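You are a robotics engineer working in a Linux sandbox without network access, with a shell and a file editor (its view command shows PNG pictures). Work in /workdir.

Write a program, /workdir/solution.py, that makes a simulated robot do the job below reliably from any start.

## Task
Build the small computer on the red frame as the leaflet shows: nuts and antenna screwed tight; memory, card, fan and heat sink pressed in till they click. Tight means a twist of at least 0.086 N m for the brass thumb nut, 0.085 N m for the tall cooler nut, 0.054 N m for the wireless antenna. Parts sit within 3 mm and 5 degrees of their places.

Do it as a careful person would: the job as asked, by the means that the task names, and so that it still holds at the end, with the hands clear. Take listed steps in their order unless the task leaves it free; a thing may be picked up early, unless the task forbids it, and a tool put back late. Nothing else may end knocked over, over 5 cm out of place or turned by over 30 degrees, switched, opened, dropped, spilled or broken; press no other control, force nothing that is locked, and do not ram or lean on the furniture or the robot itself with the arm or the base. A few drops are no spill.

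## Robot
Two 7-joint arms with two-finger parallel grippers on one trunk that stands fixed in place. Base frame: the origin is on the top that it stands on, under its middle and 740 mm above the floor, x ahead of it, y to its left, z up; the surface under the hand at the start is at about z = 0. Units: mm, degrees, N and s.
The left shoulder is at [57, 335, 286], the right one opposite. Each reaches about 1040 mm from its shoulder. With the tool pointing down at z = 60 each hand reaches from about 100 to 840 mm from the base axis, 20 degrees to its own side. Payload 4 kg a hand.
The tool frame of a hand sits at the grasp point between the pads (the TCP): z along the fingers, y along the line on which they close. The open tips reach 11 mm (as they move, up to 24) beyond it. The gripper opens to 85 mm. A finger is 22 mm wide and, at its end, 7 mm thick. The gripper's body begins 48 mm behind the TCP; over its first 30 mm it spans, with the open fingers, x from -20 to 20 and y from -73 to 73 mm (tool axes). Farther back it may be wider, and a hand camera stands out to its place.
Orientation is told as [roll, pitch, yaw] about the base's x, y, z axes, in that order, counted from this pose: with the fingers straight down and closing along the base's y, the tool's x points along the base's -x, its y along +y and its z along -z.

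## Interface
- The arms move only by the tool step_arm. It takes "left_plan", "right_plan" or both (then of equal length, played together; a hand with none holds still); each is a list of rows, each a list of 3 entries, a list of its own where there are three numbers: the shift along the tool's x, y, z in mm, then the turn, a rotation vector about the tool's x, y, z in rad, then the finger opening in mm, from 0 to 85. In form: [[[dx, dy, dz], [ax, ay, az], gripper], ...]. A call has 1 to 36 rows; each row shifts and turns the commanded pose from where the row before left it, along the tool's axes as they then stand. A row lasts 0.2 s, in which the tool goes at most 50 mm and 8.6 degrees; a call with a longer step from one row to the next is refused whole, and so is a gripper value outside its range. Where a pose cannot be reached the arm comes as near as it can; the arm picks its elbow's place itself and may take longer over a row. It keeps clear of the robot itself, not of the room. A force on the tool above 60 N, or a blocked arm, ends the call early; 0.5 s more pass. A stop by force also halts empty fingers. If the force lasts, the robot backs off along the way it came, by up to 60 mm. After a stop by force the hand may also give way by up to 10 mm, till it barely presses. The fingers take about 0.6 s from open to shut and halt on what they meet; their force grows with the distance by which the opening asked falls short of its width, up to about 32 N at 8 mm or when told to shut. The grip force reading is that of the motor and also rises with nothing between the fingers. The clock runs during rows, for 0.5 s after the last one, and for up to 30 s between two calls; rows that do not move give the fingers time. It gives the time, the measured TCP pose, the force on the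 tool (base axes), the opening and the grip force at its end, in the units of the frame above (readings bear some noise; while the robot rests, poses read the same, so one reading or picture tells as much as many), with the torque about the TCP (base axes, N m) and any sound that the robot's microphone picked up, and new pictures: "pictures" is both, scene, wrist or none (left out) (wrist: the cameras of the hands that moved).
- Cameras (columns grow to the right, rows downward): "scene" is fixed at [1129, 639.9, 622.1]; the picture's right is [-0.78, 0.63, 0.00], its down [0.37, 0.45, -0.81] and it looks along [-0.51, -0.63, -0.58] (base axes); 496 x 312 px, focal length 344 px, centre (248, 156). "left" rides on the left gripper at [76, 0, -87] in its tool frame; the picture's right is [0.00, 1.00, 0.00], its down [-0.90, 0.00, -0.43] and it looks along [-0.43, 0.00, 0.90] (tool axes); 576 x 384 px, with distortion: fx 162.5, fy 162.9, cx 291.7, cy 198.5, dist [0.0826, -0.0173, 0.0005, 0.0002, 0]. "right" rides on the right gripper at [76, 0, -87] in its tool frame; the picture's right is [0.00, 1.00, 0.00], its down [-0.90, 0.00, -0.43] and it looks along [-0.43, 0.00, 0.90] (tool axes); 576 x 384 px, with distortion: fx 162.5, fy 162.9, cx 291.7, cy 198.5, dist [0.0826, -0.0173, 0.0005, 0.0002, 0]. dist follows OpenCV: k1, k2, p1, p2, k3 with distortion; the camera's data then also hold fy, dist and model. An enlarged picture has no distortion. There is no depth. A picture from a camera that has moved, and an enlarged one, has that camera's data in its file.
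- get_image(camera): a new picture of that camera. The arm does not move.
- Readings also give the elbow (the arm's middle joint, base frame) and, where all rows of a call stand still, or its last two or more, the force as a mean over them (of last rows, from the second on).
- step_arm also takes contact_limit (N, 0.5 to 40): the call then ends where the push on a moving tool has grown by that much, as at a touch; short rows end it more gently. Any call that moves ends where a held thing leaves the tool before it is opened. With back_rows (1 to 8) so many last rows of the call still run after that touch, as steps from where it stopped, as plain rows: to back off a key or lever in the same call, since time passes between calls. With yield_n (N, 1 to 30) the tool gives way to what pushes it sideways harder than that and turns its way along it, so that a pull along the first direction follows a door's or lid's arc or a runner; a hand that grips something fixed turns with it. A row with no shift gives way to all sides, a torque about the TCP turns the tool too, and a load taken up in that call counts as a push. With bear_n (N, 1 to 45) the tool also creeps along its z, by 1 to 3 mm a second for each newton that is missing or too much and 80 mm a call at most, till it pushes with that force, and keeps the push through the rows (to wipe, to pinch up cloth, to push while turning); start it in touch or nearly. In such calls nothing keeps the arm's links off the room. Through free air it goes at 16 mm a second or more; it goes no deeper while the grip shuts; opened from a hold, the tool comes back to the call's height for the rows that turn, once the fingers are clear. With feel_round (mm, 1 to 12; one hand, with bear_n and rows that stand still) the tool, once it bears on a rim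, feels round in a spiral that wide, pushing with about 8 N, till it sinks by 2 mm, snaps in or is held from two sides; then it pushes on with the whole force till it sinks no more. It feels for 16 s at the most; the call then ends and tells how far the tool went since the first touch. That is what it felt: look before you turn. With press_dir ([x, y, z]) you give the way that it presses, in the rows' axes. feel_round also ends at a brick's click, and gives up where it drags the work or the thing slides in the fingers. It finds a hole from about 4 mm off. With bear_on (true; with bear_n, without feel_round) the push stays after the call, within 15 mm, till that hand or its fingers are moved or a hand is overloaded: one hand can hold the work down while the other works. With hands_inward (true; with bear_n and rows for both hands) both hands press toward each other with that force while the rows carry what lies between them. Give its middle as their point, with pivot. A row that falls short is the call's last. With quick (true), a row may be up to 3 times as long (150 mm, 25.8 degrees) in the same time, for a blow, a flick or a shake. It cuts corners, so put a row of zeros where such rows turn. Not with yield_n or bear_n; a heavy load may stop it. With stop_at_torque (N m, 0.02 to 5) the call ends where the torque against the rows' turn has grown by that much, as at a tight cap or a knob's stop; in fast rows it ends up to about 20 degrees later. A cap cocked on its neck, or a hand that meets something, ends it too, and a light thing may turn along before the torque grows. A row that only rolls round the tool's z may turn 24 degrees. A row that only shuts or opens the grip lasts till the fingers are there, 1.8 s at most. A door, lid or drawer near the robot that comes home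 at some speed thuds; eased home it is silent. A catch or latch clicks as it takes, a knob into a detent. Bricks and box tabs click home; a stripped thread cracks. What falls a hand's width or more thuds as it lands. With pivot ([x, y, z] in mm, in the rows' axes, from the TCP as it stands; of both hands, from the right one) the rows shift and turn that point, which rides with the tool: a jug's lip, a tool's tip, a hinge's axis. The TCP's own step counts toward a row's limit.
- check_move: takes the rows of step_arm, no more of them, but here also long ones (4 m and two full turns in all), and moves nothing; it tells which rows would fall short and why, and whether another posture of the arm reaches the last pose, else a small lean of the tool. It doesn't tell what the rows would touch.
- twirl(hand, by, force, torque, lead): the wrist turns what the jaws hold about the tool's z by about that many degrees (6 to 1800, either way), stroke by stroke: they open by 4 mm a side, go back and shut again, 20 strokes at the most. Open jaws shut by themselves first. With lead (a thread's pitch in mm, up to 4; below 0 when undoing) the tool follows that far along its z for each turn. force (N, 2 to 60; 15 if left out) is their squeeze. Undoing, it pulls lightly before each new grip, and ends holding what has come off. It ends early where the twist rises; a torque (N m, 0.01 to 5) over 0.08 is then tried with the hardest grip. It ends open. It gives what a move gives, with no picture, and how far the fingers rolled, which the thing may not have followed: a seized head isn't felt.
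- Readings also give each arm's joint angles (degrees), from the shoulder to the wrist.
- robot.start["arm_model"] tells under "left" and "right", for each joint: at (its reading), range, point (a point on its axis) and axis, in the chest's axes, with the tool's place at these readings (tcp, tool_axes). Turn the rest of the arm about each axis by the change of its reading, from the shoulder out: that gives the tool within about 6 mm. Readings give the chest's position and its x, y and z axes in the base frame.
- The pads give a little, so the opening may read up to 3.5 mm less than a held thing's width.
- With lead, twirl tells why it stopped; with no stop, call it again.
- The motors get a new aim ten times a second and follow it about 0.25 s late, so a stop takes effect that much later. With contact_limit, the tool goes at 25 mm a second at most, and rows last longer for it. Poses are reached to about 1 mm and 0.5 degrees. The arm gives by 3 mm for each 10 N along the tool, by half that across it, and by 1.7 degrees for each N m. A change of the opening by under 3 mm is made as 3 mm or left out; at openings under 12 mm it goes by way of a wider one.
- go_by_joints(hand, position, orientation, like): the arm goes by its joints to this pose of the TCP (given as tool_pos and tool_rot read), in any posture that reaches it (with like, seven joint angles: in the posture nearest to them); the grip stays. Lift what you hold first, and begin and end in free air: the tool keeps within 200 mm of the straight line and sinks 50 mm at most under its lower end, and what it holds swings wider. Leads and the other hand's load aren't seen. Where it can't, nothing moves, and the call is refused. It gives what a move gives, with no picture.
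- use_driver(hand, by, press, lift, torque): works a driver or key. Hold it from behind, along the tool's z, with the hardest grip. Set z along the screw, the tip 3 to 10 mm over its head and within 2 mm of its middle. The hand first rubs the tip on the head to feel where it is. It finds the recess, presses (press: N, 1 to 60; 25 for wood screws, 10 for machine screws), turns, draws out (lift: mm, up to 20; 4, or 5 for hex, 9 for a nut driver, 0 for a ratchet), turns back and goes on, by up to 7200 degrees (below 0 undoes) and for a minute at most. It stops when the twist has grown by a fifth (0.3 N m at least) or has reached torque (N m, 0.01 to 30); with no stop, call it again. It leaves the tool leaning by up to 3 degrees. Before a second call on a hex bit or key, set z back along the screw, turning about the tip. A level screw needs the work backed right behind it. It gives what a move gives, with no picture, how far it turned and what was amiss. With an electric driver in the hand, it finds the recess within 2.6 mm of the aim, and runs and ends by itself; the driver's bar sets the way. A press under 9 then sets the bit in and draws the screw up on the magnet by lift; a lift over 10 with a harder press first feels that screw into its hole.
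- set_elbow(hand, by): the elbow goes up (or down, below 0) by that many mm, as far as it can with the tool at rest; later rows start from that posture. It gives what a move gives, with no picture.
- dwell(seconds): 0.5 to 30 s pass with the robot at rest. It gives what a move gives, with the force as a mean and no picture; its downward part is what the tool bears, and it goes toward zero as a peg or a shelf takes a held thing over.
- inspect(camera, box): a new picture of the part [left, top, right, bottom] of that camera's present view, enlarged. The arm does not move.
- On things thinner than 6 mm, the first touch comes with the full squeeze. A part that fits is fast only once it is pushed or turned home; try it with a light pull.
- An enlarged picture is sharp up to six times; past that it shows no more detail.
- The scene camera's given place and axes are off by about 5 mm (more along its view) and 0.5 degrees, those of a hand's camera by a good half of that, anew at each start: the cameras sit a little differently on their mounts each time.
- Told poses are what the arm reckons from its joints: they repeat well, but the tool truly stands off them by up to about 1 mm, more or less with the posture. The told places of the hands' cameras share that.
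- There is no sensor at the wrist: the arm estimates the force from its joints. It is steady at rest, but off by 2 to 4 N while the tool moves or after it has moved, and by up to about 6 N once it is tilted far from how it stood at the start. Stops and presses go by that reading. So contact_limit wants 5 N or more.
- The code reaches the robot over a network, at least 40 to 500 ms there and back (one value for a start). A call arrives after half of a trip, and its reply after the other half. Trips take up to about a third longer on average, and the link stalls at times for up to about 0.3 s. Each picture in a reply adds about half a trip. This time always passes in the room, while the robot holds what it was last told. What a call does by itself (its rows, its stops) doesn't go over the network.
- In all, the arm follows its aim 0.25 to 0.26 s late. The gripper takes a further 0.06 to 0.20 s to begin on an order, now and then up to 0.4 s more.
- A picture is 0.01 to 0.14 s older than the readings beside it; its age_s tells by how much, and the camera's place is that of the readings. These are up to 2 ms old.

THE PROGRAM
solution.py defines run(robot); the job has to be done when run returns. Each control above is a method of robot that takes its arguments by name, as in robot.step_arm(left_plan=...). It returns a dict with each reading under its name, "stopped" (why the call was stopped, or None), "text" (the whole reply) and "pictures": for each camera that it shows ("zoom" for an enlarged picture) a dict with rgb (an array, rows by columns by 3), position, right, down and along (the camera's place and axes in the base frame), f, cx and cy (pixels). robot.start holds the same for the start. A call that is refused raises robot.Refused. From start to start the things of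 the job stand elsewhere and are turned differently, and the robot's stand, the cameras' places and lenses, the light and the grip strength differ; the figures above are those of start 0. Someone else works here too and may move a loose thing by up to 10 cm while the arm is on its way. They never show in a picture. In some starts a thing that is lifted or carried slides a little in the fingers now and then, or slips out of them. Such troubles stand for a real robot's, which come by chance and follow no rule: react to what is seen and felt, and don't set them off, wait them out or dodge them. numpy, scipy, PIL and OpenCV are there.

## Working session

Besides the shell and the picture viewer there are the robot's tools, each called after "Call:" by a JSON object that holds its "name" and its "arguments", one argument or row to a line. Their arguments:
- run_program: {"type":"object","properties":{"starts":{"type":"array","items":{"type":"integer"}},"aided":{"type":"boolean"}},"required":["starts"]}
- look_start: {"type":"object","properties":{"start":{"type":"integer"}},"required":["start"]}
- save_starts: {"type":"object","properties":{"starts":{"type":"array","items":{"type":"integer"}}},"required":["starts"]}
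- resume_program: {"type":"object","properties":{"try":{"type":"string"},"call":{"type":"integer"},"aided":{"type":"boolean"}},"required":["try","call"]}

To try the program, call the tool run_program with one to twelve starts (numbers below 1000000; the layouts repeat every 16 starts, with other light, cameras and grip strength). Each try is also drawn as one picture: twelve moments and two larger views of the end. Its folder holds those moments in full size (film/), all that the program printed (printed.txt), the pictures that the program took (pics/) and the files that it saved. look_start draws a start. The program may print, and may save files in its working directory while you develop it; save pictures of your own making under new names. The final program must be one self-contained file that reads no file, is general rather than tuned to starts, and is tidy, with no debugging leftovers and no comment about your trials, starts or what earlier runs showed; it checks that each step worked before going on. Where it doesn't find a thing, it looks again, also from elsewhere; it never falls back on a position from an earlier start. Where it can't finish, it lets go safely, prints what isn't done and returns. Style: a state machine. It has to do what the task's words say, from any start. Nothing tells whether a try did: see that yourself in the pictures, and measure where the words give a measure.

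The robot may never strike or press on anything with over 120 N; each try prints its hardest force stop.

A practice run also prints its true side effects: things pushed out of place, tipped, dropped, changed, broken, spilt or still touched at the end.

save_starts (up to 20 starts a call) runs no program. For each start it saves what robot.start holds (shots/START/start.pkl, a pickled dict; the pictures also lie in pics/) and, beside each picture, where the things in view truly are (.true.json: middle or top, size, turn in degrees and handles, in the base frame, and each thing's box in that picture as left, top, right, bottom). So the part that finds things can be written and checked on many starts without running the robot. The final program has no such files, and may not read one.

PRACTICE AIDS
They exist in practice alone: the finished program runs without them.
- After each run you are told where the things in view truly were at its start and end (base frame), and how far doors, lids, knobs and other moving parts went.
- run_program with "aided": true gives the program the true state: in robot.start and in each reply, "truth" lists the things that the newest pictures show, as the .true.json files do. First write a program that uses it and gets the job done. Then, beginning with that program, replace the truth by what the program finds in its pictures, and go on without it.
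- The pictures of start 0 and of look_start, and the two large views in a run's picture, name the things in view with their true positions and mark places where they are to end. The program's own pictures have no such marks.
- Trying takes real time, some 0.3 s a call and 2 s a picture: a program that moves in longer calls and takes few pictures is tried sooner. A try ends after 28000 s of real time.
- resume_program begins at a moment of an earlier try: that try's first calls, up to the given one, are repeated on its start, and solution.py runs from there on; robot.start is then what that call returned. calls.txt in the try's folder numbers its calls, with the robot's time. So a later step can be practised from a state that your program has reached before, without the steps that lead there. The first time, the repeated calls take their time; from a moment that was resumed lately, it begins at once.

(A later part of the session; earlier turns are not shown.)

```bash
cd /workdir && cat src/c_view.py src/d_tint.py
```

```text
# --------------------------------------------------------------------------
# Pictures, and fitting shapes to them.
# --------------------------------------------------------------------------

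class View:
    """One picture with its camera; for a hand's camera also the hand's pose and opening."""

    def __init__(self, picture, mount=np.eye(4), tool=None, opening=85.0):
        self.rgb = picture['rgb']
        self.height, self.width = self.rgb.shape[:2]
        self.focal = np.array([picture['f'], picture.get('fy', picture['f'])])
        self.centre = np.array([picture['cx'], picture['cy']]) - 0.5
        self.bend = np.asarray(picture.get('dist', np.zeros(5)), float)
        self.told = axes_pose(picture['position'], picture['down'], picture['along'])
        self.pose = self.told @ mount
        self.tool, self.opening = tool, opening
        self.eye = self.pose[:3, 3]

    @cached_property
    def smooth(self):
        return smoothed(self.rgb)

    @cached_property
    def hsv(self):
        return cv2.split(cv2.cvtColor(cv2.GaussianBlur(self.rgb, (0, 0), 0.8), cv2.COLOR_RGB2HSV_FULL))

    @cached_property
    def edges(self):
        return edge_map(smoothed(self.rgb))

    def project(self, points, pose=None):
        pose = self.pose if pose is None else pose
        x, y, z = pose[:3, :3].T.astype(points.dtype) @ points.reshape(-1, 3).T - (pose[:3, 3] @ pose[:3, :3]).astype(points.dtype)[:, None]
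        flat = np.array([x, y]) / np.maximum(z, 1)
        if self.bend.any():
            square = np.minimum((flat ** 2).sum(0), 4)
            flat = flat * (1 + self.bend[0] * square + self.bend[1] * square ** 2)
        flat *= self.focal[:, None].astype(flat.dtype)
        flat += self.centre[:, None].astype(flat.dtype)
        return flat.T.reshape(*points.shape[:-1], 2)

    def on_level(self, pixels, z):
        """Where the lines of sight through these pixels meet the level z."""
        flat = bent = (np.asarray(pixels, float) - self.centre) / self.focal
        for _ in range(8 * self.bend.any()):
            square = np.minimum((flat ** 2).sum(-1, keepdims=True), 4.0)
            flat = bent / (1 + self.bend[0] * square + self.bend[1] * square ** 2)
        rays = np.concatenate([flat, np.ones_like(flat[..., :1])], -1) @ self.pose[:3, :3].T
        return self.eye + rays * (z - self.eye[2]) / np.minimum(rays[..., 2:], -1e-3)

    def scale(self, point):
        """Pixels per mm at a point."""
        return self.focal[0] / max((point - self.eye) @ self.pose[:3, 2], 20.0)

    def holds(self, pixels, border=3):
        u, v = pixels[..., 0], pixels[..., 1]
        return (u > border) & (v > border) & (u < self.width - 1 - border) & (v < self.height - 1 - border)

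    def frames(self, points, border=3):
        return self.holds(self.project(points), border)

    def sees(self, points, others=(), fingers=True):
        """Which points lie in the picture with neither the hand nor the other things in front."""
        clear = self.frames(points)
        if self.tool is not None and fingers:
            clear[clear] = ~piercing(self.tool, np.vstack(finger_solids(self.opening)), points[clear], self.eye, -0.8)
        for shape, pose in others:
            clear[clear] = ~piercing(pose, shape.solids, points[clear], self.eye, -0.3)
        return clear

    def soft_maps(self, tints, blur):
        """The maps of these colours, one under the other, and that of the edges, blurred by so many pixels and
        shrunk to suit; also the factor by which they are shrunk."""
        shrink = 2 ** int(np.log2(max(blur / 1.1, 1)))

        def soft(image, sigma):
            small = cv2.resize(image, None, fx=1 / shrink, fy=1 / shrink, interpolation=cv2.INTER_AREA)
            return cv2.GaussianBlur(small, (0, 0), max(sigma / shrink, 0.3))

        return np.vstack([soft(tint_map(self.hsv, name), 0.6 * blur) for name in tints]), soft(self.edges, blur), shrink


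def smoothed(rgb):
    return cv2.GaussianBlur(rgb.astype(np.float32), (0, 0), 0.8)


def sample(image, pixels):
    """Interpolated values of an image at pixels given in an array of any shape."""
    rows = np.ascontiguousarray(pixels, np.float32).reshape(len(pixels), -1, 2)
    values = [cv2.remap(image, part, None, cv2.INTER_LINEAR, borderMode=cv2.BORDER_REPLICATE)
              for part in np.array_split(rows, len(rows) // 30000 + 1)]
    return np.concatenate(values).reshape(*pixels.shape[:-1], *image.shape[2:])


def visible_edges(shape, pose, view, others=(), fingers=True):
    """The edge points in sight (in the shape's frame), their pixels and the edges' normals in the picture."""
    points, tangents = shape.edges(carry(inverse(pose), view.eye))
    placed = carry(pose, points)
    keep = view.sees(placed, others, fingers)
    keep[keep] = ~piercing(pose, shape.solids, placed[keep], view.eye)
    pixels = view.project(placed[keep])
    along = unit(view.project(carry(pose, points[keep] + 0.1 * tangents[keep])) - pixels)
    return points[keep], pixels, along[:, ::-1] * (1, -1)


def edge_profiles(view, pixels, normals, reach):
    """The steps in colour along each normal, at every half pixel: their offsets, sizes and clearness."""
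    offsets = np.arange(-np.ceil(reach) - 1.5, np.ceil(reach) + 1.6, 0.5)
    along = normals[:, ::-1] * (1, -1)
    spots = (pixels[:, None, None] + offsets[None, :, None, None] * normals[:, None, None]
             + np.array([-1.5, 0, 1.5])[None, None, :, None] * along[:, None, None])
    colours = sample(view.smooth, spots).mean(2)
    size = np.linalg.norm(colours[:, 2:] - colours[:, :-2], axis=2)
    return offsets[1:-1], size, np.tanh(size / (7 + 0.07 * colours[:, 1:-1].mean(2)))


def match_edges(view, pixels, normals, reach):
    """For each point, how far along its normal the likeliest edge lies, and how clear that edge is."""
    offsets, size, clear = edge_profiles(view, pixels, normals, reach)
    before, here, after = size[:, :-2], size[:, 1:-1], size[:, 2:]
    peak = (here >= before) & (here > after)
    merit = peak * clear[:, 1:-1] * here ** 0.3 * np.exp(-(offsets[1:-1] / reach) ** 2)
    rows, best = np.arange(len(pixels)), merit.argmax(1)
    a, b, c = before[rows, best], here[rows, best], after[rows, best]
    fine = np.clip(0.25 * (a - c) / np.minimum(a - 2 * b + c, -1e-6), -0.5, 0.5)
    return offsets[1:-1][best] + fine, clear[:, 1:-1][rows, best] * peak[rows, best]


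@dataclass
class Sighting:
    """A shape in a picture. place(x) gives the shape's pose and the camera's pose for the unknowns x."""
    shape: Shape
    view: View
    place: object
    others: tuple = ()
    fingers: bool = True


def adjust(sightings, sigma, reaches):
    """Moves the unknowns (prior: zero, give or take sigma) till the shapes' edges lie on the pictures' edges.

    Returns the unknowns and the share of the visible edges that found support.
    """
    sigma = np.asarray(sigma, float)
    x, support = np.zeros(len(sigma)), 0.0
    for reach in reaches:
        slopes, misses, weights, limits = [], [], [], []
        for item in sightings:
            pose, camera = item.place(x)
            seen_as = item.view.pose @ inverse(camera) @ pose
            points, pixels, normals = visible_edges(item.shape, seen_as, item.view, item.others, item.fingers)
            if len(points) < 4:
                continue
            limit = max(1.5, reach * item.view.scale(carry(seen_as, points.mean(0))))
            miss, weight = match_edges(item.view, pixels, normals, limit)
            moved = [item.place(x + 0.01 * axis) for axis in np.eye(len(x))]
            slopes.append(np.column_stack([
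                ((item.view.project(carry(p, points), c) - pixels) * normals).sum(1) / 0.01 for p, c in moved]))
            misses.append(miss)
            weights.append(weight ** 2)
            limits.append(np.full(len(miss), limit))
        if not misses:
            return x, 0.0
        slope, miss, weight, limit = (np.concatenate(v) for v in (slopes, misses, weights, limits))
        step = np.zeros(len(x))
        for _ in range(6):
            trust = 0.3 * weight / (1 + ((miss - slope @ step) / (0.4 * limit)) ** 2) ** 2
            step = np.linalg.solve(slope.T @ (slope * trust[:, None]) + np.diag(sigma ** -2),
                                   slope.T @ (trust * miss) - x / sigma ** 2)
        x = x + step
        support = np.mean((np.abs(miss - slope @ step) < 0.8 * limit) & (weight > 0.15))
    return x, support


def fit(shape, pose, views, sigma, others=(), reaches=(2.0, 1.4, 1.0, 0.7, 0.5, 0.4), axes=np.eye(4)):
    """The pose near this one that suits the pictures best, and its share of supported edges; sigma counts along the axes."""
    local = inverse(axes) @ pose @ shift(shape.middle)

    def placed(x):
        return axes @ nudged(local, x) @ shift(-shape.middle)

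    x, support = adjust([Sighting(shape, view, lambda x, view=view: (placed(x), view.pose), others) for view in views], sigma, reaches)
    return placed(x), support


# --------------------------------------------------------------------------
# Searching pictures for a shape, by its colours and its edges.
# --------------------------------------------------------------------------

# Each colour: its hue and the width round it, the ramp of its saturation and that of its brightness.
TINTS = {
    'red': (5, 9, (0.5, 0.62), (0.1, 0.2)),
    'mat': (202, 10, (0.2, 0.33), (0.15, 0.25)),
    'wood': (34, 6, (0.25, 0.38), (0.15, 0.25)),
    'green': (138, 32, (0.15, 0.35), (0.04, 0.1)),
    'brass': (39, 8, (0.6, 0.74), (0.1, 0.2)),
    'olive': (108, 62, (0.2, 0.33), (0.06, 0.12)),
    'orange': (22, 6, (0.5, 0.68), (0.35, 0.5)),
    'copper': (24, 22, (0.02, 0.15), (0.05, 0.15)),
    'purple': (270, 20, (0.25, 0.45), (0.08, 0.16)),
    'teal': (180, 12, (0.6, 0.8), (0.08, 0.15)),
    'blue': (222, 12, (0.58, 0.75), (0.04, 0.1)),
    'pale': (0, 180, (0.33, 0.2), (0.25, 0.4)),
    'grey': (0, 180, (0.3, 0.18), (0.0, 0.05)),
    'steel': (25, 25, (0.5, 0.36), (0.6, 0.45)),
    'black': (0, 180, (-1, 0), (0.38, 0.2)),
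    'glare': (58, 7, (0.06, 0.14), (0.9, 0.97)),
}
ALSO = {'brass': 'glare', 'olive': 'brass', 'steel': 'grey'}


def ramp(values, start, end):
    return np.clip((values - start) / (end - start), 0, 1)


@lru_cache(None)
def tint_tables(name):
    middle, width, saturations, values = TINTS[name]
    levels = np.arange(256) / 255
    tables = ramp(np.abs(wrapped(358.6 * levels - middle)), width + 6, width), ramp(levels, *saturations), ramp(levels, *values)
    return np.uint8(np.round(255 * np.array(tables)))


def tint_map(hsv, name):
    """A map, from 0 to 255, of how well each pixel shows this colour."""
    def both(a, b):
        return cv2.multiply(a, b, scale=1 / 255)

    if name == 'any':
        return np.full_like(hsv[0], 200)
    if name == 'ground':
        return cv2.max(both(tint_map(hsv, 'mat'), ~tint_map(hsv, 'blue')), both(tint_map(hsv, 'wood'), ~tint_map(hsv, 'brass')))
    hue, saturation, value = map(cv2.LUT, hsv, tint_tables(name))
    tint = both(both(hue, saturation), value)
    return cv2.max(tint, tint_map(hsv, ALSO[name])) if name in ALSO else tint


def edge_map(rgb):
    """Thin edges as vectors: their length (up to 1000) tells how clear an edge is, their angle is twice that of its normal."""
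    across, down = (cv2.Sobel(rgb, cv2.CV_32F, *order, scale=1 / 8) for order in ((1, 0), (0, 1)))
    total = np.ones((1, 3), np.float32)
    doubled = cv2.transform(across * across - down * down, total), cv2.transform(2 * across * down, total)
    square, angle = cv2.cartToPolar(*doubled)
    pixels, normals = np.dstack(np.indices(square.shape, np.float32)[::-1]), np.dstack([np.cos(angle / 2), np.sin(angle / 2)])
    crest = (square >= sample(square, pixels + normals)) & (square >= sample(square, pixels - normals))
    clear = 1000 * crest * np.tanh(square / (4 + 0.022 * cv2.transform(rgb, total)) ** 2) / (square + 1e-6)
    return np.dstack([clear * part for part in doubled]).astype(np.int16)


SIGHTS = unit([(np.cos(2.4 * k) * np.sqrt(1 - z * z), np.sin(2.4 * k) * np.sqrt(1 - z * z), z)
               for k, z in enumerate(np.linspace(-1, 1, 260))])
SAMPLES = 48


def spread(chosen, weights=None):
    """The numbers of SAMPLES items, evenly drawn from the chosen ones (from all, if none is chosen)."""
    numbers = np.flatnonzero(chosen | ~chosen.any())
    total = np.cumsum(np.ones(len(numbers)) if weights is None else weights[numbers])
    return numbers[np.searchsorted(total, (np.arange(SAMPLES) + 0.5) / SAMPLES * total[-1])]


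@lru_cache(None)
def aspect(shape, number):
    """What shows of a shape along one line of sight: spots and their colours, edge points and their
    directions, points of the outline and the ways out from them."""
    eye, here = shape.middle + (200 + shape.radius) * SIGHTS[number], np.eye(4)
    colours = np.array([shape.palette.index(name) for name in shape.tints])
    order = np.argsort(colours, kind='stable')
    spots, colours = shape.spots[order], colours[order]
    shown = ~piercing(here, shape.solids, spots, eye)
    # A small patch of its own colour tells more than its size alone would say.
    painted = spread(shown, (np.bincount(colours, shown)[colours] + 1) ** -0.5)
    points, tangents = (values[::1 + len(shape.points) // 400] for values in shape.edges(eye))
    shown = ~piercing(here, shape.solids, points, eye)
    rims, ways = np.vstack([points, points]), unit(np.cross(np.vstack([tangents, -tangents]), SIGHTS[number]))
    outside = np.tile(shown, 2)
    for out in (1.5, 4):
        outside[outside] = ~piercing(here, shape.solids, eye + 3 * (rims + out * ways - eye)[outside], eye)
    edge, rim = spread(shown), spread(outside)
    return np.float32([spots[painted], points[edge], tangents[edge], rims[rim], ways[rim]]), colours[painted]


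def nearness(view, others, over):
    """A map of how far from the camera the hand or one of the other things is, where one shows and stands over that level."""
    depth = np.full((view.height, view.width), 10000, np.int16)
    corners = [carry(pose, shape.corners) for shape, pose in others]
    corners += [carry(view.tool, box_corners(box)) for box in np.vstack(finger_solids(view.opening))] if view.tool is not None else []
    boxes = np.vstack([np.zeros((0, 3)), *corners]).reshape(-1, 8, 3)
    boxes = boxes[(boxes[..., 2].max(1) > over) & (((boxes - view.eye) @ view.pose[:3, 2]).min(1) > 5)]
    distances, pixels = np.linalg.norm(boxes.mean(1) - view.eye, axis=1), view.project(boxes).round().astype(np.int32)
    for box in np.argsort(-distances):
        cv2.fillConvexPoly(depth, cv2.convexHull(np.ascontiguousarray(pixels[box])), int(distances[box]))
    return depth


class Likeness:
    """Scores many poses of a shape at once, from 0 to 1, by how well its colours and edges show in the views.

    Other things hide it if they stand over the given level, unless they are that far behind it.
    """

    def __init__(self, shape, views, others=(), behind=1e3, over=-1.0, ground='ground'):
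        self.shape, self.views, self.behind = shape, views, behind
        self.tints = shape.palette + (ground,)
        self.depths = [nearness(view, others, over) for view in views]
        self.maps = {}

    def soft_maps(self, view, blur):
        blur = 0.7 * 1.5 ** max(round(np.log(blur / 0.7) / np.log(1.5)), 0)
        if self.maps.get(view, (None,))[0] != blur:
            self.maps[view] = blur, *view.soft_maps(self.tints, blur)
        return self.maps[view]

    def chosen(self, middles, most):
        """For each view, the numbers of the places for which it is among the best."""
        faults = []
        for view, depth in zip(self.views, self.depths):
            pixels, distances = view.project(middles), np.linalg.norm(middles - view.eye, axis=1)
            inset = np.minimum(pixels, (view.width, view.height) - pixels).min(1) * distances / view.focal[0] / self.shape.radius
            hidden = sample(depth, pixels) < distances + self.behind
            faults.append(np.where(inset > -0.9, distances + 150 * np.clip(0.8 - inset, 0, 2) + 150 * hidden, np.inf))
        worst = np.sort(faults, axis=0)[:most][-1]
        return [np.flatnonzero(np.isfinite(fault) & (fault <= worst)) for fault in faults]

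    def __call__(self, poses, blur, stride=1, most=5):
        if len(poses) > 1500 * stride:
            return np.concatenate([self(part, blur, stride, most) for part in np.array_split(poses, len(poses) // (1200 * stride) + 1)])
        shape, tints = self.shape, len(self.shape.palette)
        sums, counts = np.zeros((2, tints + 2, len(poses)))
        middles = poses[:, :3, :3] @ shape.middle + poses[:, :3, 3]
        for view, depth, inside in zip(self.views, self.depths, self.chosen(middles, most)):
            if not len(inside):
                continue
            axes, origins = np.float32(poses[inside, :3, :3].transpose(0, 2, 1)), np.float32(poses[inside, None, :3, 3])
            sights = np.einsum('nij,nj->ni', axes, view.eye - middles[inside])
            numbers, rows = np.unique(np.float32(sights).dot(SIGHTS.T.astype(np.float32)).argmax(1), return_inverse=True)
            places, colours = (np.array(column) for column in zip(*(aspect(shape, number) for number in numbers)))
            spots, points, tangents, rims, ways = places[..., ::stride, :].swapaxes(0, 1)
            places = np.hstack([spots, rims + (1.5 + blur) * ways, points, points + tangents])[rows] @ axes + origins
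            pixels = view.project(places).reshape(len(inside), 4, -1, 2).swapaxes(0, 1)
            shown = view.holds(pixels[:3]) & (np.stack([sample(depth, part) for part in pixels[:3]])
                                              > np.linalg.norm(sights, axis=1)[:, None] + self.behind)
            width, tint_maps, edges, shrink = self.soft_maps(view, blur * view.focal[0] / np.linalg.norm(sights, axis=1).mean())
            u, v = np.moveaxis(pixels[3] - pixels[2], -1, 0)
            pixels = (pixels[:3] + 0.5) / shrink - 0.5
            found, colours = sample(edges, pixels[2]), colours[rows, ::stride]
            along = (found[..., 0] * (v * v - u * u) - found[..., 1] * (2 * u * v)) / (u * u + v * v + 1e-9)
            pixels[0, ..., 1] += len(edges) * colours
            pixels[1, ..., 1] += len(edges) * tints
            painted = sample(tint_maps, pixels[0]) / np.float32(255)
            terms = [(painted, shown[0] & (colours == k)) for k in range(tints)]
            terms += [(sample(tint_maps, pixels[1]) / np.float32(255), shown[1]), (np.clip(along * (width / 400), 0, 1), shown[2])]
            for k, (values, valid) in enumerate(terms):
                sums[k, inside] += np.einsum('ij,ij->i', values, valid) * stride
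                counts[k, inside] += np.count_nonzero(valid, axis=1) * stride
        logs = np.log(0.08 + 0.92 * (sums + 0.3) / (counts + 1))
        colour = ((logs * counts)[:tints].sum(0) - 12) / (counts[:tints].sum(0) + 6)
        self.terms = np.exp([colour, logs[-2], logs[-1]]).T
        return np.exp(0.45 * colour + 0.25 * logs[-2] + 0.3 * logs[-1]) * (1 - 0.5 * np.exp(-counts[-1] / 20))


def jolted(poses, steps, middle):
    """Each pose turned about the thing's middle and shifted by its step."""
    out = poses.copy()
    out[:, :3, :3] = Rotation.from_rotvec(steps[:, 3:], degrees=True).as_matrix() @ poses[:, :3, :3]
    out[:, :3, 3] += steps[:, :3] + (poses[:, :3, :3] - out[:, :3, :3]) @ middle
    return out


def climb(likeness, poses, sigma, blurs, cost=None, tries=80):
    """Improves each pose by trying ever smaller jolts; returns the poses and their scores, the best first."""
    chance, shape = np.random.default_rng(0), likeness.shape
    for blur in blurs:
        steps = chance.normal(size=(len(poses), tries, 6)) * sigma * blur / blurs[0]
        steps *= chance.uniform(0.2, 1, (len(poses), tries, 1)) * (chance.random(steps.shape) < 0.7)
        steps[:, 0] = 0
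        trials = jolted(np.repeat(poses, tries, 0), steps.reshape(-1, 6), shape.middle)
        scores = (likeness(trials, blur) - (cost(trials) if cost else 0)).reshape(len(poses), tries)
        poses, scores = trials[scores.argmax(1) + tries * np.arange(len(poses))], scores.max(1)
    order = np.argsort(-scores)
    return poses[order], scores[order]


def distinct(poses, scores, shape, distance, places=6, each=4):
    """The best poses that are unlike each other: a few at each of a few places."""
    order = np.argsort(-scores)
    middles, axes, kept = (poses[:, :3, :3] @ shape.middle + poses[:, :3, 3])[order], poses[order, :3, :3], []
    free = np.ones(len(order), bool)
    while free.any() and len(kept) < places * each:
        first = free.argmax()
        kept.append(first)
        away = np.linalg.norm(middles - middles[first], axis=1)
        free &= (away > distance) | ((axes * axes[first]).sum((1, 2)) < 1 + 2 * np.cos(np.radians(25)))
        if (away[kept] < 2 * distance).sum() >= each:
            free &= away > 2 * distance
    return poses[order[kept]]


def likely_places(likeness, grid, level, blur):
    """The points of the grid over which, at that level, most views show the shape's colours and not the ground."""
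    shows, seen, tops = np.zeros(len(grid)), np.zeros(len(grid)), grid + level * Z
    for view, depth, inside in zip(likeness.views, likeness.depths, likeness.chosen(tops, 5)):
        if len(inside):
            pixels, distances = view.project(tops[inside]), np.linalg.norm(tops[inside] - view.eye, axis=1)
            clear = view.holds(pixels) & (sample(depth, pixels) > distances + likeness.behind)
            _, maps, edges, shrink = likeness.soft_maps(view, blur * view.focal[0] / distances.mean())
            maps = maps.reshape(-1, *edges.shape[:2]) / np.float32(255)
            ground = maps[-1] * (likeness.tints[-1] != 'any')
            shows[inside] += clear * sample(np.minimum(maps[:-1].sum(0), 1 - ground), (pixels + 0.5) / shrink - 0.5)
            seen[inside] += clear
    shares = shows / (seen + 0.5)
    return grid[np.argsort(-shares)[:min((shares > 0.3).sum(), 700)]]


def sweep_views(likeness, stances, region, levels, turns):
    """Likely poses of a thing that rests in one of these stances, on one of these levels, anywhere in the region."""
    shape = likeness.shape
    pitch = float(np.clip(np.sqrt(shape.radius * np.ptp(shape.bounds, axis=0).min()) / 4.5, 2.5, 12))
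    grid = np.stack(np.meshgrid(*(np.arange(low, high + pitch, pitch) for low, high in region), [0.0]), -1).reshape(-1, 3)
    poses = []
    for stance, level in itertools.product(stances, levels):
        rested = shape.rested(shift(-carry(stance, shape.middle)) @ stance, level)
        whole = 360 / turns if abs(stance[2, 2]) > 0.9 else 360
        yawed = [turn(Z, yaw) @ rested for yaw in np.arange(0, whole, min(np.degrees(1.4 * pitch / shape.radius), 24))]
        places = likely_places(likeness, grid, shape.heights(rested)[1], 0.6 * pitch)
        batch = np.tile(yawed, (len(places), 1, 1))
        batch[:, :3, 3] += np.repeat(places, len(yawed), 0)
        if len(batch):
            poses.append(batch[np.argsort(-likeness(batch, 0.6 * pitch, stride=4, most=3))[:600]])
    if not poses:
        return np.zeros((0, 4, 4)), np.zeros(0)
    poses = np.concatenate(poses)
    scores = likeness(poses, 0.5 * pitch)

    def afloat(trials):
        lowest = (trials[:, 2, :3] @ box_corners(shape.bounds).T).min(1) + trials[:, 2, 3]
        return 0.02 * (np.maximum(min(levels) - 5 - lowest, 0) + np.maximum(lowest - max(levels) - 4, 0))

    spin, blurs = np.degrees(pitch / shape.radius), np.geomspace(0.5 * pitch, 0.7, 8)
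    sigma = 0.7 * np.array([pitch, pitch, pitch, 1.5 * spin, 1.5 * spin, spin])
    poses, scores = climb(likeness, distinct(poses, scores, shape, 2 * pitch, 6, 3), sigma, blurs[:3], afloat, 50)
    return climb(likeness, distinct(poses, scores, shape, 2 * pitch, 4, 2), sigma * blurs[3] / blurs[0], blurs[3:], afloat, 60)
```

```bash
cd /workdir && cat src/e_arm.py src/f_kinds.py
```

```text
# --------------------------------------------------------------------------
# The arms.
# --------------------------------------------------------------------------

class Trouble(Exception):
    """A step didn't work out."""


class Dropped(Trouble):
    """The held thing is no longer between the fingers."""


@dataclass
class Load:
    """A part in a hand: the grip that was meant, its pose in the tool's frame, and that pose as the last picture showed it."""
    part: object
    grip: object
    pose: np.ndarray
    shown: np.ndarray = None


class Arm:
    """One arm with its gripper and its camera."""

    UPPER, FORE, WRIST = 420.8, 314.4, 309.5    # shoulder to elbow, elbow to wrist, wrist to TCP
    REACH = 728.0                               # shoulder to wrist, with the elbow still a little bent
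    GIVE = np.array([0.15, 0.15, 0.3])          # mm for each newton, along the tool's axes

    def __init__(self, robot, name):
        self.robot, self.name = robot, name
        self.side = 1 if name == 'left' else -1
        start = robot.start
        self.shoulder = np.add(start['chest position'], start['arm_model'][name]['point'][1])
        self.heard, self.load, self.asked = [], None, 85.0
        self.note(start)
        self.resync()
        self.lens = View(start['pictures'][name])
        self.told_mount = inverse(self.pose) @ self.lens.told
        self.mount_error = np.eye(4)
        self.rest_pose = self.posed((400, 500 * self.side, 330), -Z, 0)

    # -- readings

    def note(self, reply):
        position, angles = reply[self.name + '_tool_pos'], reply[self.name + '_tool_rot']
        self.pose = shift(position)
        self.pose[:3, :3] = Rotation.from_euler('xyz', angles, degrees=True).as_matrix() @ DOWNWARD[:3, :3]
        self.opening = reply[self.name + '_grip_width']
        self.force = np.array(reply[self.name + '_force'])
        self.roll = self.side * reply[self.name + '_joint angles'][6]
        self.time, self.said = reply['time'], reply['text']
        self.heard += re.findall(r'heard: (.*)', self.said)
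        if self.load:
            self.load.part.pose = self.pose @ self.load.pose

    def resync(self):
        self.aim, self.samples = self.pose, 1

    # -- reach

    def limbs(self, poses):
        """Where the elbow, held up, and the wrist are."""
        wrist = poses[..., :3, 3] - self.WRIST * poses[..., :3, 2]
        stretch = np.linalg.norm(wrist - self.shoulder, axis=-1, keepdims=True)
        way = (wrist - self.shoulder) / stretch
        along = np.minimum((stretch ** 2 + self.FORE ** 2 - self.UPPER ** 2) / (2 * stretch), self.FORE)
        return wrist - along * way + np.sqrt(np.maximum(self.FORE ** 2 - along ** 2, 0)) * unit(Z - way[..., 2:] * way), wrist

    def posture(self, poses):
        """The wrist's distance from the shoulder and the angles of its three joints; at a roll of 0 the camera is outermost."""
        elbow, wrist = self.limbs(poses)
        forearm, axis = unit(wrist - elbow), poses[..., :3, 2]
        hinge = unit(np.cross(forearm, axis))
        return (np.linalg.norm(wrist - self.shoulder, axis=-1), angle_about(forearm, unit(np.cross(Z, wrist - self.shoulder)), hinge),
                angle_between(forearm, axis), angle_about(axis, hinge, -poses[..., :3, 1]))

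    def effort(self, poses, lift=0.0):
        """How awkward these poses are; infinite where the arm can't take them or rise from them by the lift."""
        stretch, twist, bend, roll = self.posture(raised(poses, lift))
        elbow, wrist = self.limbs(poses)
        able = ((stretch > 265) & (stretch <= self.REACH) & (np.abs(twist) < 110) & (bend > 12) & (bend < 110) & (np.abs(roll) < 150)
                & (self.side * wrist[..., 1] > -290) & (self.side * poses[..., 1, 3] > -300))
        excess = [(stretch - 700) / 40, (np.abs(roll) - 100) / 50, (40 - bend) / 25, (np.abs(twist) - 70) / 40]
        return np.where(able, (np.maximum(excess, 0) ** 2).sum(0), np.inf)

    def posed(self, position, axis, roll):
        pose = axes_pose(position, np.cross(axis, np.subtract(position, self.shoulder)), axis)
        return pose @ turn(Z, roll - self.posture(pose)[3])

    def within_reach(self, pose, limit=REACH - 2):
        """The pose, leaning outward about the TCP as far as is needed to reach it."""
        leans = np.arange(0, 50, 0.5)[:, None] * unit(np.cross(pose[:3, 3] - self.shoulder, Z))
        wrists = pose[:3, 3] - self.WRIST * Rotation.from_rotvec(leans, degrees=True).apply(pose[:3, 2].copy())
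        return nudged(pose, np.r_[0, 0, 0, leans[np.maximum(np.linalg.norm(wrists - self.shoulder, axis=1), limit).argmin()]])

    def aimed(self, point, back, roll):
        """The tool pointing at a point from so far back, as upright as the arm can hold it."""
        axis = self.within_reach(self.posed(point + back * Z, -Z, roll))[:3, 2]
        return self.posed(point - back * axis, axis, roll)

    def off(self, pose, part, spare=8.0):
        """The tool's pose, drawn up along its fingers' faces till their tips are over the part."""
        way = unit(Z - pose[2, 1] * pose[:3, 1])
        lowest = carry(pose, box_corners(((-11, -20, 0), (11, 20, 25.5))))[:, 2].min()
        return self.within_reach(shift(way / way[2] * max(part.corners[:, 2].max() + spare - lowest, spare)) @ pose, self.REACH + 2)

    def sweep(self, start, end):
        """Poses from start to end, along which the hand rolls the way that its last joint allows."""
        first, last = self.posture(start)[3], self.posture(end)[3]
        first -= 360 * round((first - self.roll) / 360)
        count = 1 + int(max(abs(last - first) / 16, apart(start, end)[0] / 45, angle_between(start[:3, 2], end[:3, 2]) / 12))
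        poses = []
        for share in np.arange(1, count) / count:
            between = start + share * (end - start)
            poses.append(self.within_reach(self.posed(between[:3, 3], unit(between[:3, 2]), first + share * (last - first))))
        return poses + [end]

    # -- moves

    def rows(self, poses, step):
        """Rows through the poses; a number among them is the fingers' opening from there on."""
        rows, here = [], self.aim
        for goal in poses:
            if np.ndim(goal) == 0:
                self.asked = float(goal)
                continue
            distance, angle = apart(here, goal)
            count = int(np.ceil(max(distance / step, angle / 8.4) - 1e-4))
            stride = gap(here, goal) / max(count, 1)
            for _ in range(count):
                axes = here[:3, :3].T
                rows.append([(axes @ stride[:3]).tolist(), np.radians(axes @ stride[3:]).tolist(), self.asked])
                here = nudged(here, stride)
        return rows

    def rest_rows(self, count):
        return [[[0, 0, 0], [0, 0, 0], self.asked]] * count

    def roll_rows(self, degrees, advance=0.0):
        count = max(1, int(np.ceil(abs(degrees) / 23.5)))
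        return [[[0, 0, advance / count], [0, 0, np.radians(degrees / count)], self.asked]] * count

    def play(self, rows, **options):
        """Runs rows; returns why they were cut short, or None."""
        for first in range(0, len(rows), 36):
            reply = self.robot.step_arm(**{self.name + '_plan': rows[first:first + 36]}, **options)
            self.note(reply)
            if reply['stopped']:
                self.resync()
            if self.load and ('left the tool' in self.said or self.opening < self.load.grip.widths[0] - 5):
                raise Dropped('it slipped out of the fingers')
            if reply['stopped']:
                return reply['stopped']
        return None

    def move(self, *poses, step=46.0, rest=0, **options):
        """Goes through the poses in straight lines; returns why it was cut short, or None."""
        stopped = self.play(self.rows(poses, step) + self.rest_rows(rest), **options)
        distance, angle = apart(self.pose, poses[-1])
        if stopped or distance > 3 or angle > 2:
            self.resync()
        else:
            # The rows count from the commanded pose, which the readings show only to within the joints' play.
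            self.samples = min(self.samples + 1, 3)
            self.aim = nudged(poses[-1], gap(poses[-1], self.pose) / self.samples)
        return stopped

    def go(self, *poses, **options):
        """A move through free air, which has to arrive."""
        stopped = self.move(*poses, **options)
        if not stopped and 3 < apart(self.pose, poses[-1])[0] < 30:
            stopped = self.move(poses[-1], step=15, rest=2)
        distance, angle = apart(self.pose, poses[-1])
        if stopped or distance > 6 or angle > 4:
            raise Trouble(f'the {self.name} arm did not arrive ({stopped or "out of reach"})')

    def creep(self, *poses):
        """Goes slowly till it arrives or touches something; returns the way that is left."""
        if self.move(*poses, step=4.5, contact_limit=7) and apart(self.pose, poses[-1])[0] > 1.5:
            self.move(poses[-1], step=3, contact_limit=9)
        return apart(self.pose, poses[-1])[0]

    def pressing(self, force):
        """The aim that makes the tool push straight down from where it is."""
        return self.pose @ shift(-force * self.GIVE * self.pose[2, :3])

    def feel_round(self, force=8):
        """Lets what is held sink into an opening that it has just missed; tells whether it was felt to be in."""
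        stopped = self.play(self.rest_rows(10), bear_n=force, feel_round=3, press_dir=(-self.pose[2, :3]).tolist())
        inside = 'held from two sides' in self.said
        self.resync()
        if not stopped:
            self.aim = self.pressing(force)
            self.move(self.pose, step=3)
        return inside

    def push(self, force):
        """Pushes down from a touch with about this force, and comes back."""
        start, deep = self.aim, self.pressing(force)
        rows = self.rows([deep], 2.5)
        self.aim = deep
        rows += self.rest_rows(3) + self.rows([start], 5)
        self.aim = start
        self.play(rows)

    def grip(self, opening):
        self.asked = float(np.clip(opening, 0, 85))
        self.play(self.rest_rows(3))

    def stroke(self, degrees, back, width, pitch):
        """Turns what is between the fingers, following its thread, lets go of it and rolls back."""
        advance, self.asked = pitch * degrees / 360, width - 2
        rows = self.rest_rows(2) + self.roll_rows(degrees, advance) + self.rest_rows(2)
        self.asked = slack(width)
        stopped = self.play(rows + self.rest_rows(2) + self.roll_rows(-back, -advance) + self.rest_rows(1))
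        self.resync()
        if stopped:
            raise Trouble(f'the turning was stopped ({stopped})')

    def twirl(self, **options):
        """Tells whether the twist rose to the torque that was asked for."""
        self.note(self.robot.twirl(hand=self.name, **options))
        self.resync()
        self.asked = min(self.opening, 85.0)
        return 'rose to the torque' in self.said

    def unwind(self):
        """Goes by the joints to a plain posture, elbow up, at the arm's own side."""
        goal = self.rest_pose
        angles = Rotation.from_matrix(goal[:3, :3] @ DOWNWARD[:3, :3]).as_euler('xyz', degrees=True)
        like = [-self.side * heading(goal[:3, 3] - self.shoulder), 10, 0, 90, 0, 80, 0]
        try:
            self.note(self.robot.go_by_joints(hand=self.name, position=goal[:3, 3].tolist(), orientation=angles.tolist(), like=like))
            self.resync()
        except self.robot.Refused:
            self.go(*self.sweep(self.aim, goal))

    # -- pictures

    def view_of(self, picture):
        view = View(picture, self.mount_error, opening=self.opening)
        view.tool = view.told @ inverse(self.told_mount)
        return view

    def look(self, box):
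        return self.view_of(self.robot.inspect(camera=self.name, box=[round(v) for v in box])['pictures']['zoom'])

    def look_at(self, points, margin=10.0):
        """An enlarged picture that takes in these points."""
        camera = self.pose @ self.told_mount @ self.mount_error
        pixels = self.lens.project(np.atleast_2d(points), camera)
        size = np.array([self.lens.width, self.lens.height])
        spare = margin * self.lens.focal[0] / np.linalg.norm(np.mean(np.atleast_2d(points), 0) - camera[:3, 3])
        low, high = np.clip(pixels.min(0) - spare, 0, size), np.clip(pixels.max(0) + spare, 0, size)
        half = size * np.clip(((high - low) / size).max(), 1 / 6, 0.8) / 2
        middle = np.clip((low + high) / 2, half, size - half)
        return self.look([*(middle - half), *(middle + half)])


# --------------------------------------------------------------------------
# The parts, the ways to hold them, and the leaflet's steps.
# --------------------------------------------------------------------------

UPRIGHT = np.eye(4)
ON_SIDES = (turn(X, 90), turn(X, -90), turn(Y, 90), turn(Y, -90))
UPSIDE_DOWN = turn(X, 180)


@dataclass
class Grips:
    """Poses of the tool in a part's frame, with the widths that they span and how poor a hold each gives."""
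    poses: np.ndarray
    widths: np.ndarray
    costs: np.ndarray

    def __getitem__(self, chosen):
        chosen = np.atleast_1d(chosen)
        return Grips(self.poses[chosen], self.widths[chosen], self.costs[chosen])

    def __len__(self):
        return len(self.poses)


def slack(width, extra=8.0):
    """The opening with which the fingers pass by a part of this width."""
    return float(np.clip(width + extra, 14, 85))


@dataclass
class Pinch:
    """Two opposite faces of a box on a part, and places between them for the finger tips."""
    axis: int
    box: tuple
    tips: tuple
    step: float = 5.0

    def grips(self, shape):
        low, high = np.transpose(self.box)
        closing, width = np.eye(3)[self.axis], high[self.axis] - low[self.axis]
        first = np.eye(3)[(self.axis + 1) % 3]
        tips = list(self.tips)
        tips.insert(self.axis, [(low + high)[self.axis] / 2])
        poses = np.array([axes_pose(tip, closing, carry(turn(closing, angle), first)) @ shift(0, 0, -tip_reach(width))
                          for tip in itertools.product(*tips) for angle in np.arange(0, 360, self.step)])

        size = np.delete(high - low, self.axis)
        counts = np.insert(np.clip(size // 1.5, 8, 40).astype(int), self.axis, 1)
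        face = list(itertools.product(*(np.linspace(a, b, 2 * count + 1)[1::2] for a, b, count in zip(low, high, counts))))
        x, z = (np.float32(inverse(poses)[:, axis]) @ np.float32(np.c_[face, np.ones(len(face))]).T for axis in (0, 2))
        covered = (np.abs(x) < 11) & (np.abs(z - np.float32(tip_reach(width) - 19)) < 18.2)
        share = np.minimum(covered.mean(1) * size.prod() / min(0.8 * size.prod(), 15 * min(size.min(), 18)), 1)
        poses, share = poses[share > 0.45], share[share > 0.45]

        hand = np.vstack([points for points, _ in hand_skin(width + 1, width + 1)])
        free = ~within(poses, hand, shape.solids) & ~within(inverse(poses), shape.points[::3], hand_solids(slack(width))[6:], 3)
        poses, share = poses[free], share[free]
        costs = 5 * (1 - share) ** 2 + np.abs(carry(inverse(poses), shape.middle)[:, 0]) / 25
        return np.concatenate([poses, poses @ turn(Z, 180)]), np.full(2 * len(poses), width), np.tile(costs, 2)


@dataclass(eq=False)
class Kind:
    name: str
    shape: Shape
    turns: int                          # in so many places round its z it looks the same; 0: in all
    pinches: tuple
    rests: tuple = (UPRIGHT,)           # the stances in which it stays where it is put down
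    levels: tuple = (MAT_TOP / 2,)      # about how high its foot may be at the start
    holder: Shape = None                # what it stands in or on at the start
    topples: bool = False               # whether it is likely to be found lying

    @cached_property
    def grips(self):
        return Grips(*(np.concatenate(column) for column in zip(*(pinch.grips(self.shape) for pinch in self.pinches))))

    @property
    def stances(self):
        """All the ways in which it can lie."""
        sides = {0: ON_SIDES[:1], 1: ON_SIDES, 2: ON_SIDES[::2], 4: ON_SIDES[:1]}[self.turns]
        return (UPRIGHT, UPSIDE_DOWN) + sides

    def twins(self, pose, count=24):
        """The poses that can't be told from this one."""
        if self.turns:
            return np.array([pose @ turn(Z, 360 * k / self.turns) for k in range(self.turns)])
        return np.array([pose @ turn(Z, heading(pose[2]) + 360 * k / count) for k in range(count)])

    def offset(self, pose, place):
        """How far a pose is from a place: sideways, upward, and in degrees."""
        step = carry(inverse(place), carry(pose, self.shape.middle * (1, 1, 0))) - self.shape.middle * (1, 1, 0)
        angle = min(apart(twin, place)[1] for twin in self.twins(pose)) if self.turns else angle_between(pose[:3, 2], place[:3, 2])
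        return np.linalg.norm(step[:2]), step[2], angle


def barrel(radius, zs, tips):
    """The pinch across a round part."""
    return Pinch(1, ((-1, 1), (-radius, radius), zs), (np.arange(-4.5, 5, 1.5), tips))


LYING = (UPRIGHT, turn(Y, 90))
MOTHERBOARD = Kind('motherboard', BOARD, 1, (
    Pinch(1, (span(-2.5, 74), span(-74, 22), (1.6, 31.4)), ((0,), (11,))),), levels=(26,), holder=holder_shape(160, 130, 20, -20))
THUMB_NUT = Kind('brass thumb nut', thumb_nut_shape(), 0, (barrel(7.4, (4, 16), (3.5, 5, 6.5, 8, 9.5)),), LYING, (0, MAT_TOP), topples=True)
HEAT_SINK = Kind('heat sink', heat_sink_shape(), 2, tuple(
    Pinch(axis, ((-11, 11), (-11, 11), (0, 17)), ((-6, -3, 0, 3, 6), (3, 5, 7, 9, 11))) for axis in (0, 1)))
PROCESSOR = Kind('processor', processor_shape(), 1, tuple(
    Pinch(axis, ((-half, half), (-half, half), zs), ((0,), tips))
    for axis in (0, 1) for half, zs, tips in ((17.5, (1.4, 6), (1.5, 2.5)), (20, (0, 1.4), (-3, 4)))),
    levels=(MAT_TOP / 2, 16), holder=holder_shape(30, 30, 10, -10))
COOLER = Kind('cooler', cooler_shape(), 2, (
    Pinch(1, ((-27, 27), (-27, 27), (0, 26)), ((-12, 0, 12), (6, 10, 14, 18))),
    Pinch(2, ((-27, 27), (-27, 27), (0, 26)), ((0,), (-10, 10)), 15)))
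TALL_NUT = Kind('tall cooler nut', tall_nut_shape(), 0, (barrel(7, (20.3, 36), (12, 17, 22, 24.5, 27)),), LYING)
FAN = Kind('fan', fan_shape(), 4, (
    Pinch(1, ((-25, 25), (-25, 25), (0, 15)), ((-8, 0, 8), (2, 4, 6, 7.5, 9, 11, 13))),
    Pinch(2, ((-25, 25), (-25, 25), (0, 15)), ((-8, 8), (-14, 14)), 15)))
MEMORY = Kind('memory module', memory_shape(), 1, (
    Pinch(1, ((-66.5, 66.5), (-3.3, 3.3), (6, 37.2)), ((-15, 0, 15), (20, 23, 26))),
    Pinch(2, ((-64, 64), (-3, 3), (0, 37.2)), ((-45, -30, 0, 30, 45), (-2.5, 0, 2.5)))),
    ON_SIDES[:2], holder=holder_shape(143, 13, 12))
ANTENNA = Kind('antenna', antenna_shape(), 0, (barrel(6, (0, 31), (8, 12, 16, 20)),), LYING)
CARD = Kind('graphics card', card_shape(), 1, (
    Pinch(0, ((-8, 8), (-66, 66), (8, 60.7)), ((-12, 0, 12), (38, 44))),
    Pinch(2, ((-8, -2), (-41, 41), (0, 64)), ((-6, -3, 0, 4), (-32, 0, 32)))), ON_SIDES[2:], holder=holder_shape(30.5, 114, 7.3), topples=True)
DRIVE = Kind('drive', drive_shape(), 2, (
    Pinch(0, ((-3.3, 3.3), (-34.7, 34.7), (0, 99.8)), ((0,), (74, 80))),
    Pinch(1, ((-3.3, 3.3), (-34.7, 34.7), (0, 99.8)), ((-2.8, 0, 2.8), (30, 50, 74, 80)))),
    ON_SIDES[2:3], holder=holder_shape(15, 77, 14))
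SUPPLY = Kind('power supply', supply_shape(), 2, (
    Pinch(1, ((-49.6, 49.6), (-27, 27), (0, 39.6)), ((-20, 0, 20), (12, 18, 26))),
    Pinch(2, ((-49.6, 49.6), (-27, 27), (0, 39.6)), ((-20, 0, 20), (-8, 8)), 15)))

# The big ones come first: what has been found is left out of the search for the rest.
KINDS = (MOTHERBOARD, SUPPLY, CARD, DRIVE, MEMORY, COOLER, FAN, PROCESSOR, HEAT_SINK, THUMB_NUT, TALL_NUT, ANTENNA)


@dataclass
class Thread:
    pitch: float
    torque: float       # asked of the wrist, somewhat over what counts as tight
    width: float        # where the fingers turn it
    tips: float         # how far over its seat the finger tips stay
    top: float          # where the stretch that they touch ends


@dataclass
class Step:
    kind: Kind
    host: Kind          # the part that takes it; None for the frame
    seat: tuple         # its place on the host
    mouth: float        # how far over its seat it first meets the host
    rest: float = 0.0   # how far over its seat it stays before it is pressed or screwed home
    press_at: tuple = None
    thread: Thread = None


STEPS = (
    Step(MOTHERBOARD, None, (0, 0, BOARD_SEAT), 11.5),
    *(Step(THUMB_NUT, None, (x, y, BOARD_SEAT + 1.6), 9.5, 4.3, thread=Thread(0.7, 0.12, 14.8, 7.5, 16)) for x, y in POSTS[:2]),
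    Step(HEAT_SINK, MOTHERBOARD, (36.2, -40, 1.9), 4.5, 1.0, press_at=(0, 0, 17)),
    Step(PROCESSOR, MOTHERBOARD, (-25, -5, 4.6), 3.0),
    Step(COOLER, MOTHERBOARD, (-25, -5, 10.5), 17.0),
    *(Step(TALL_NUT, MOTHERBOARD, (x, -5, 12.8), 13.5, 4.9, thread=Thread(0.7, 0.12, 14, 25.5, 36)) for x in (15, -65)),
    Step(FAN, COOLER, (0, 0, 22.0), 4.5, 1.0, press_at=(0, 0, 15)),
    *(Step(MEMORY, MOTHERBOARD, (-12.9, y, 2.0), 7.0, 2.5, press_at=(0, 0, 37.2)) for y in (45.9, 69.9)),
    Step(ANTENNA, MOTHERBOARD, (-30.3, -74.6, 31.6), 8.0, 3.7, thread=Thread(1.3, 0.082, 12, 14, 31)),
    Step(CARD, MOTHERBOARD, (67, -10, 2.0), 7.5, 1.2, press_at=(-5, 0, 64)),
    *(Step(DRIVE, None, (x, 147.6, PLATE_TOP), 22.0) for x in (81.8, 41.9)),
    Step(SUPPLY, None, (-40.1, 147.7, PLATE_TOP), 8.0),
)
```

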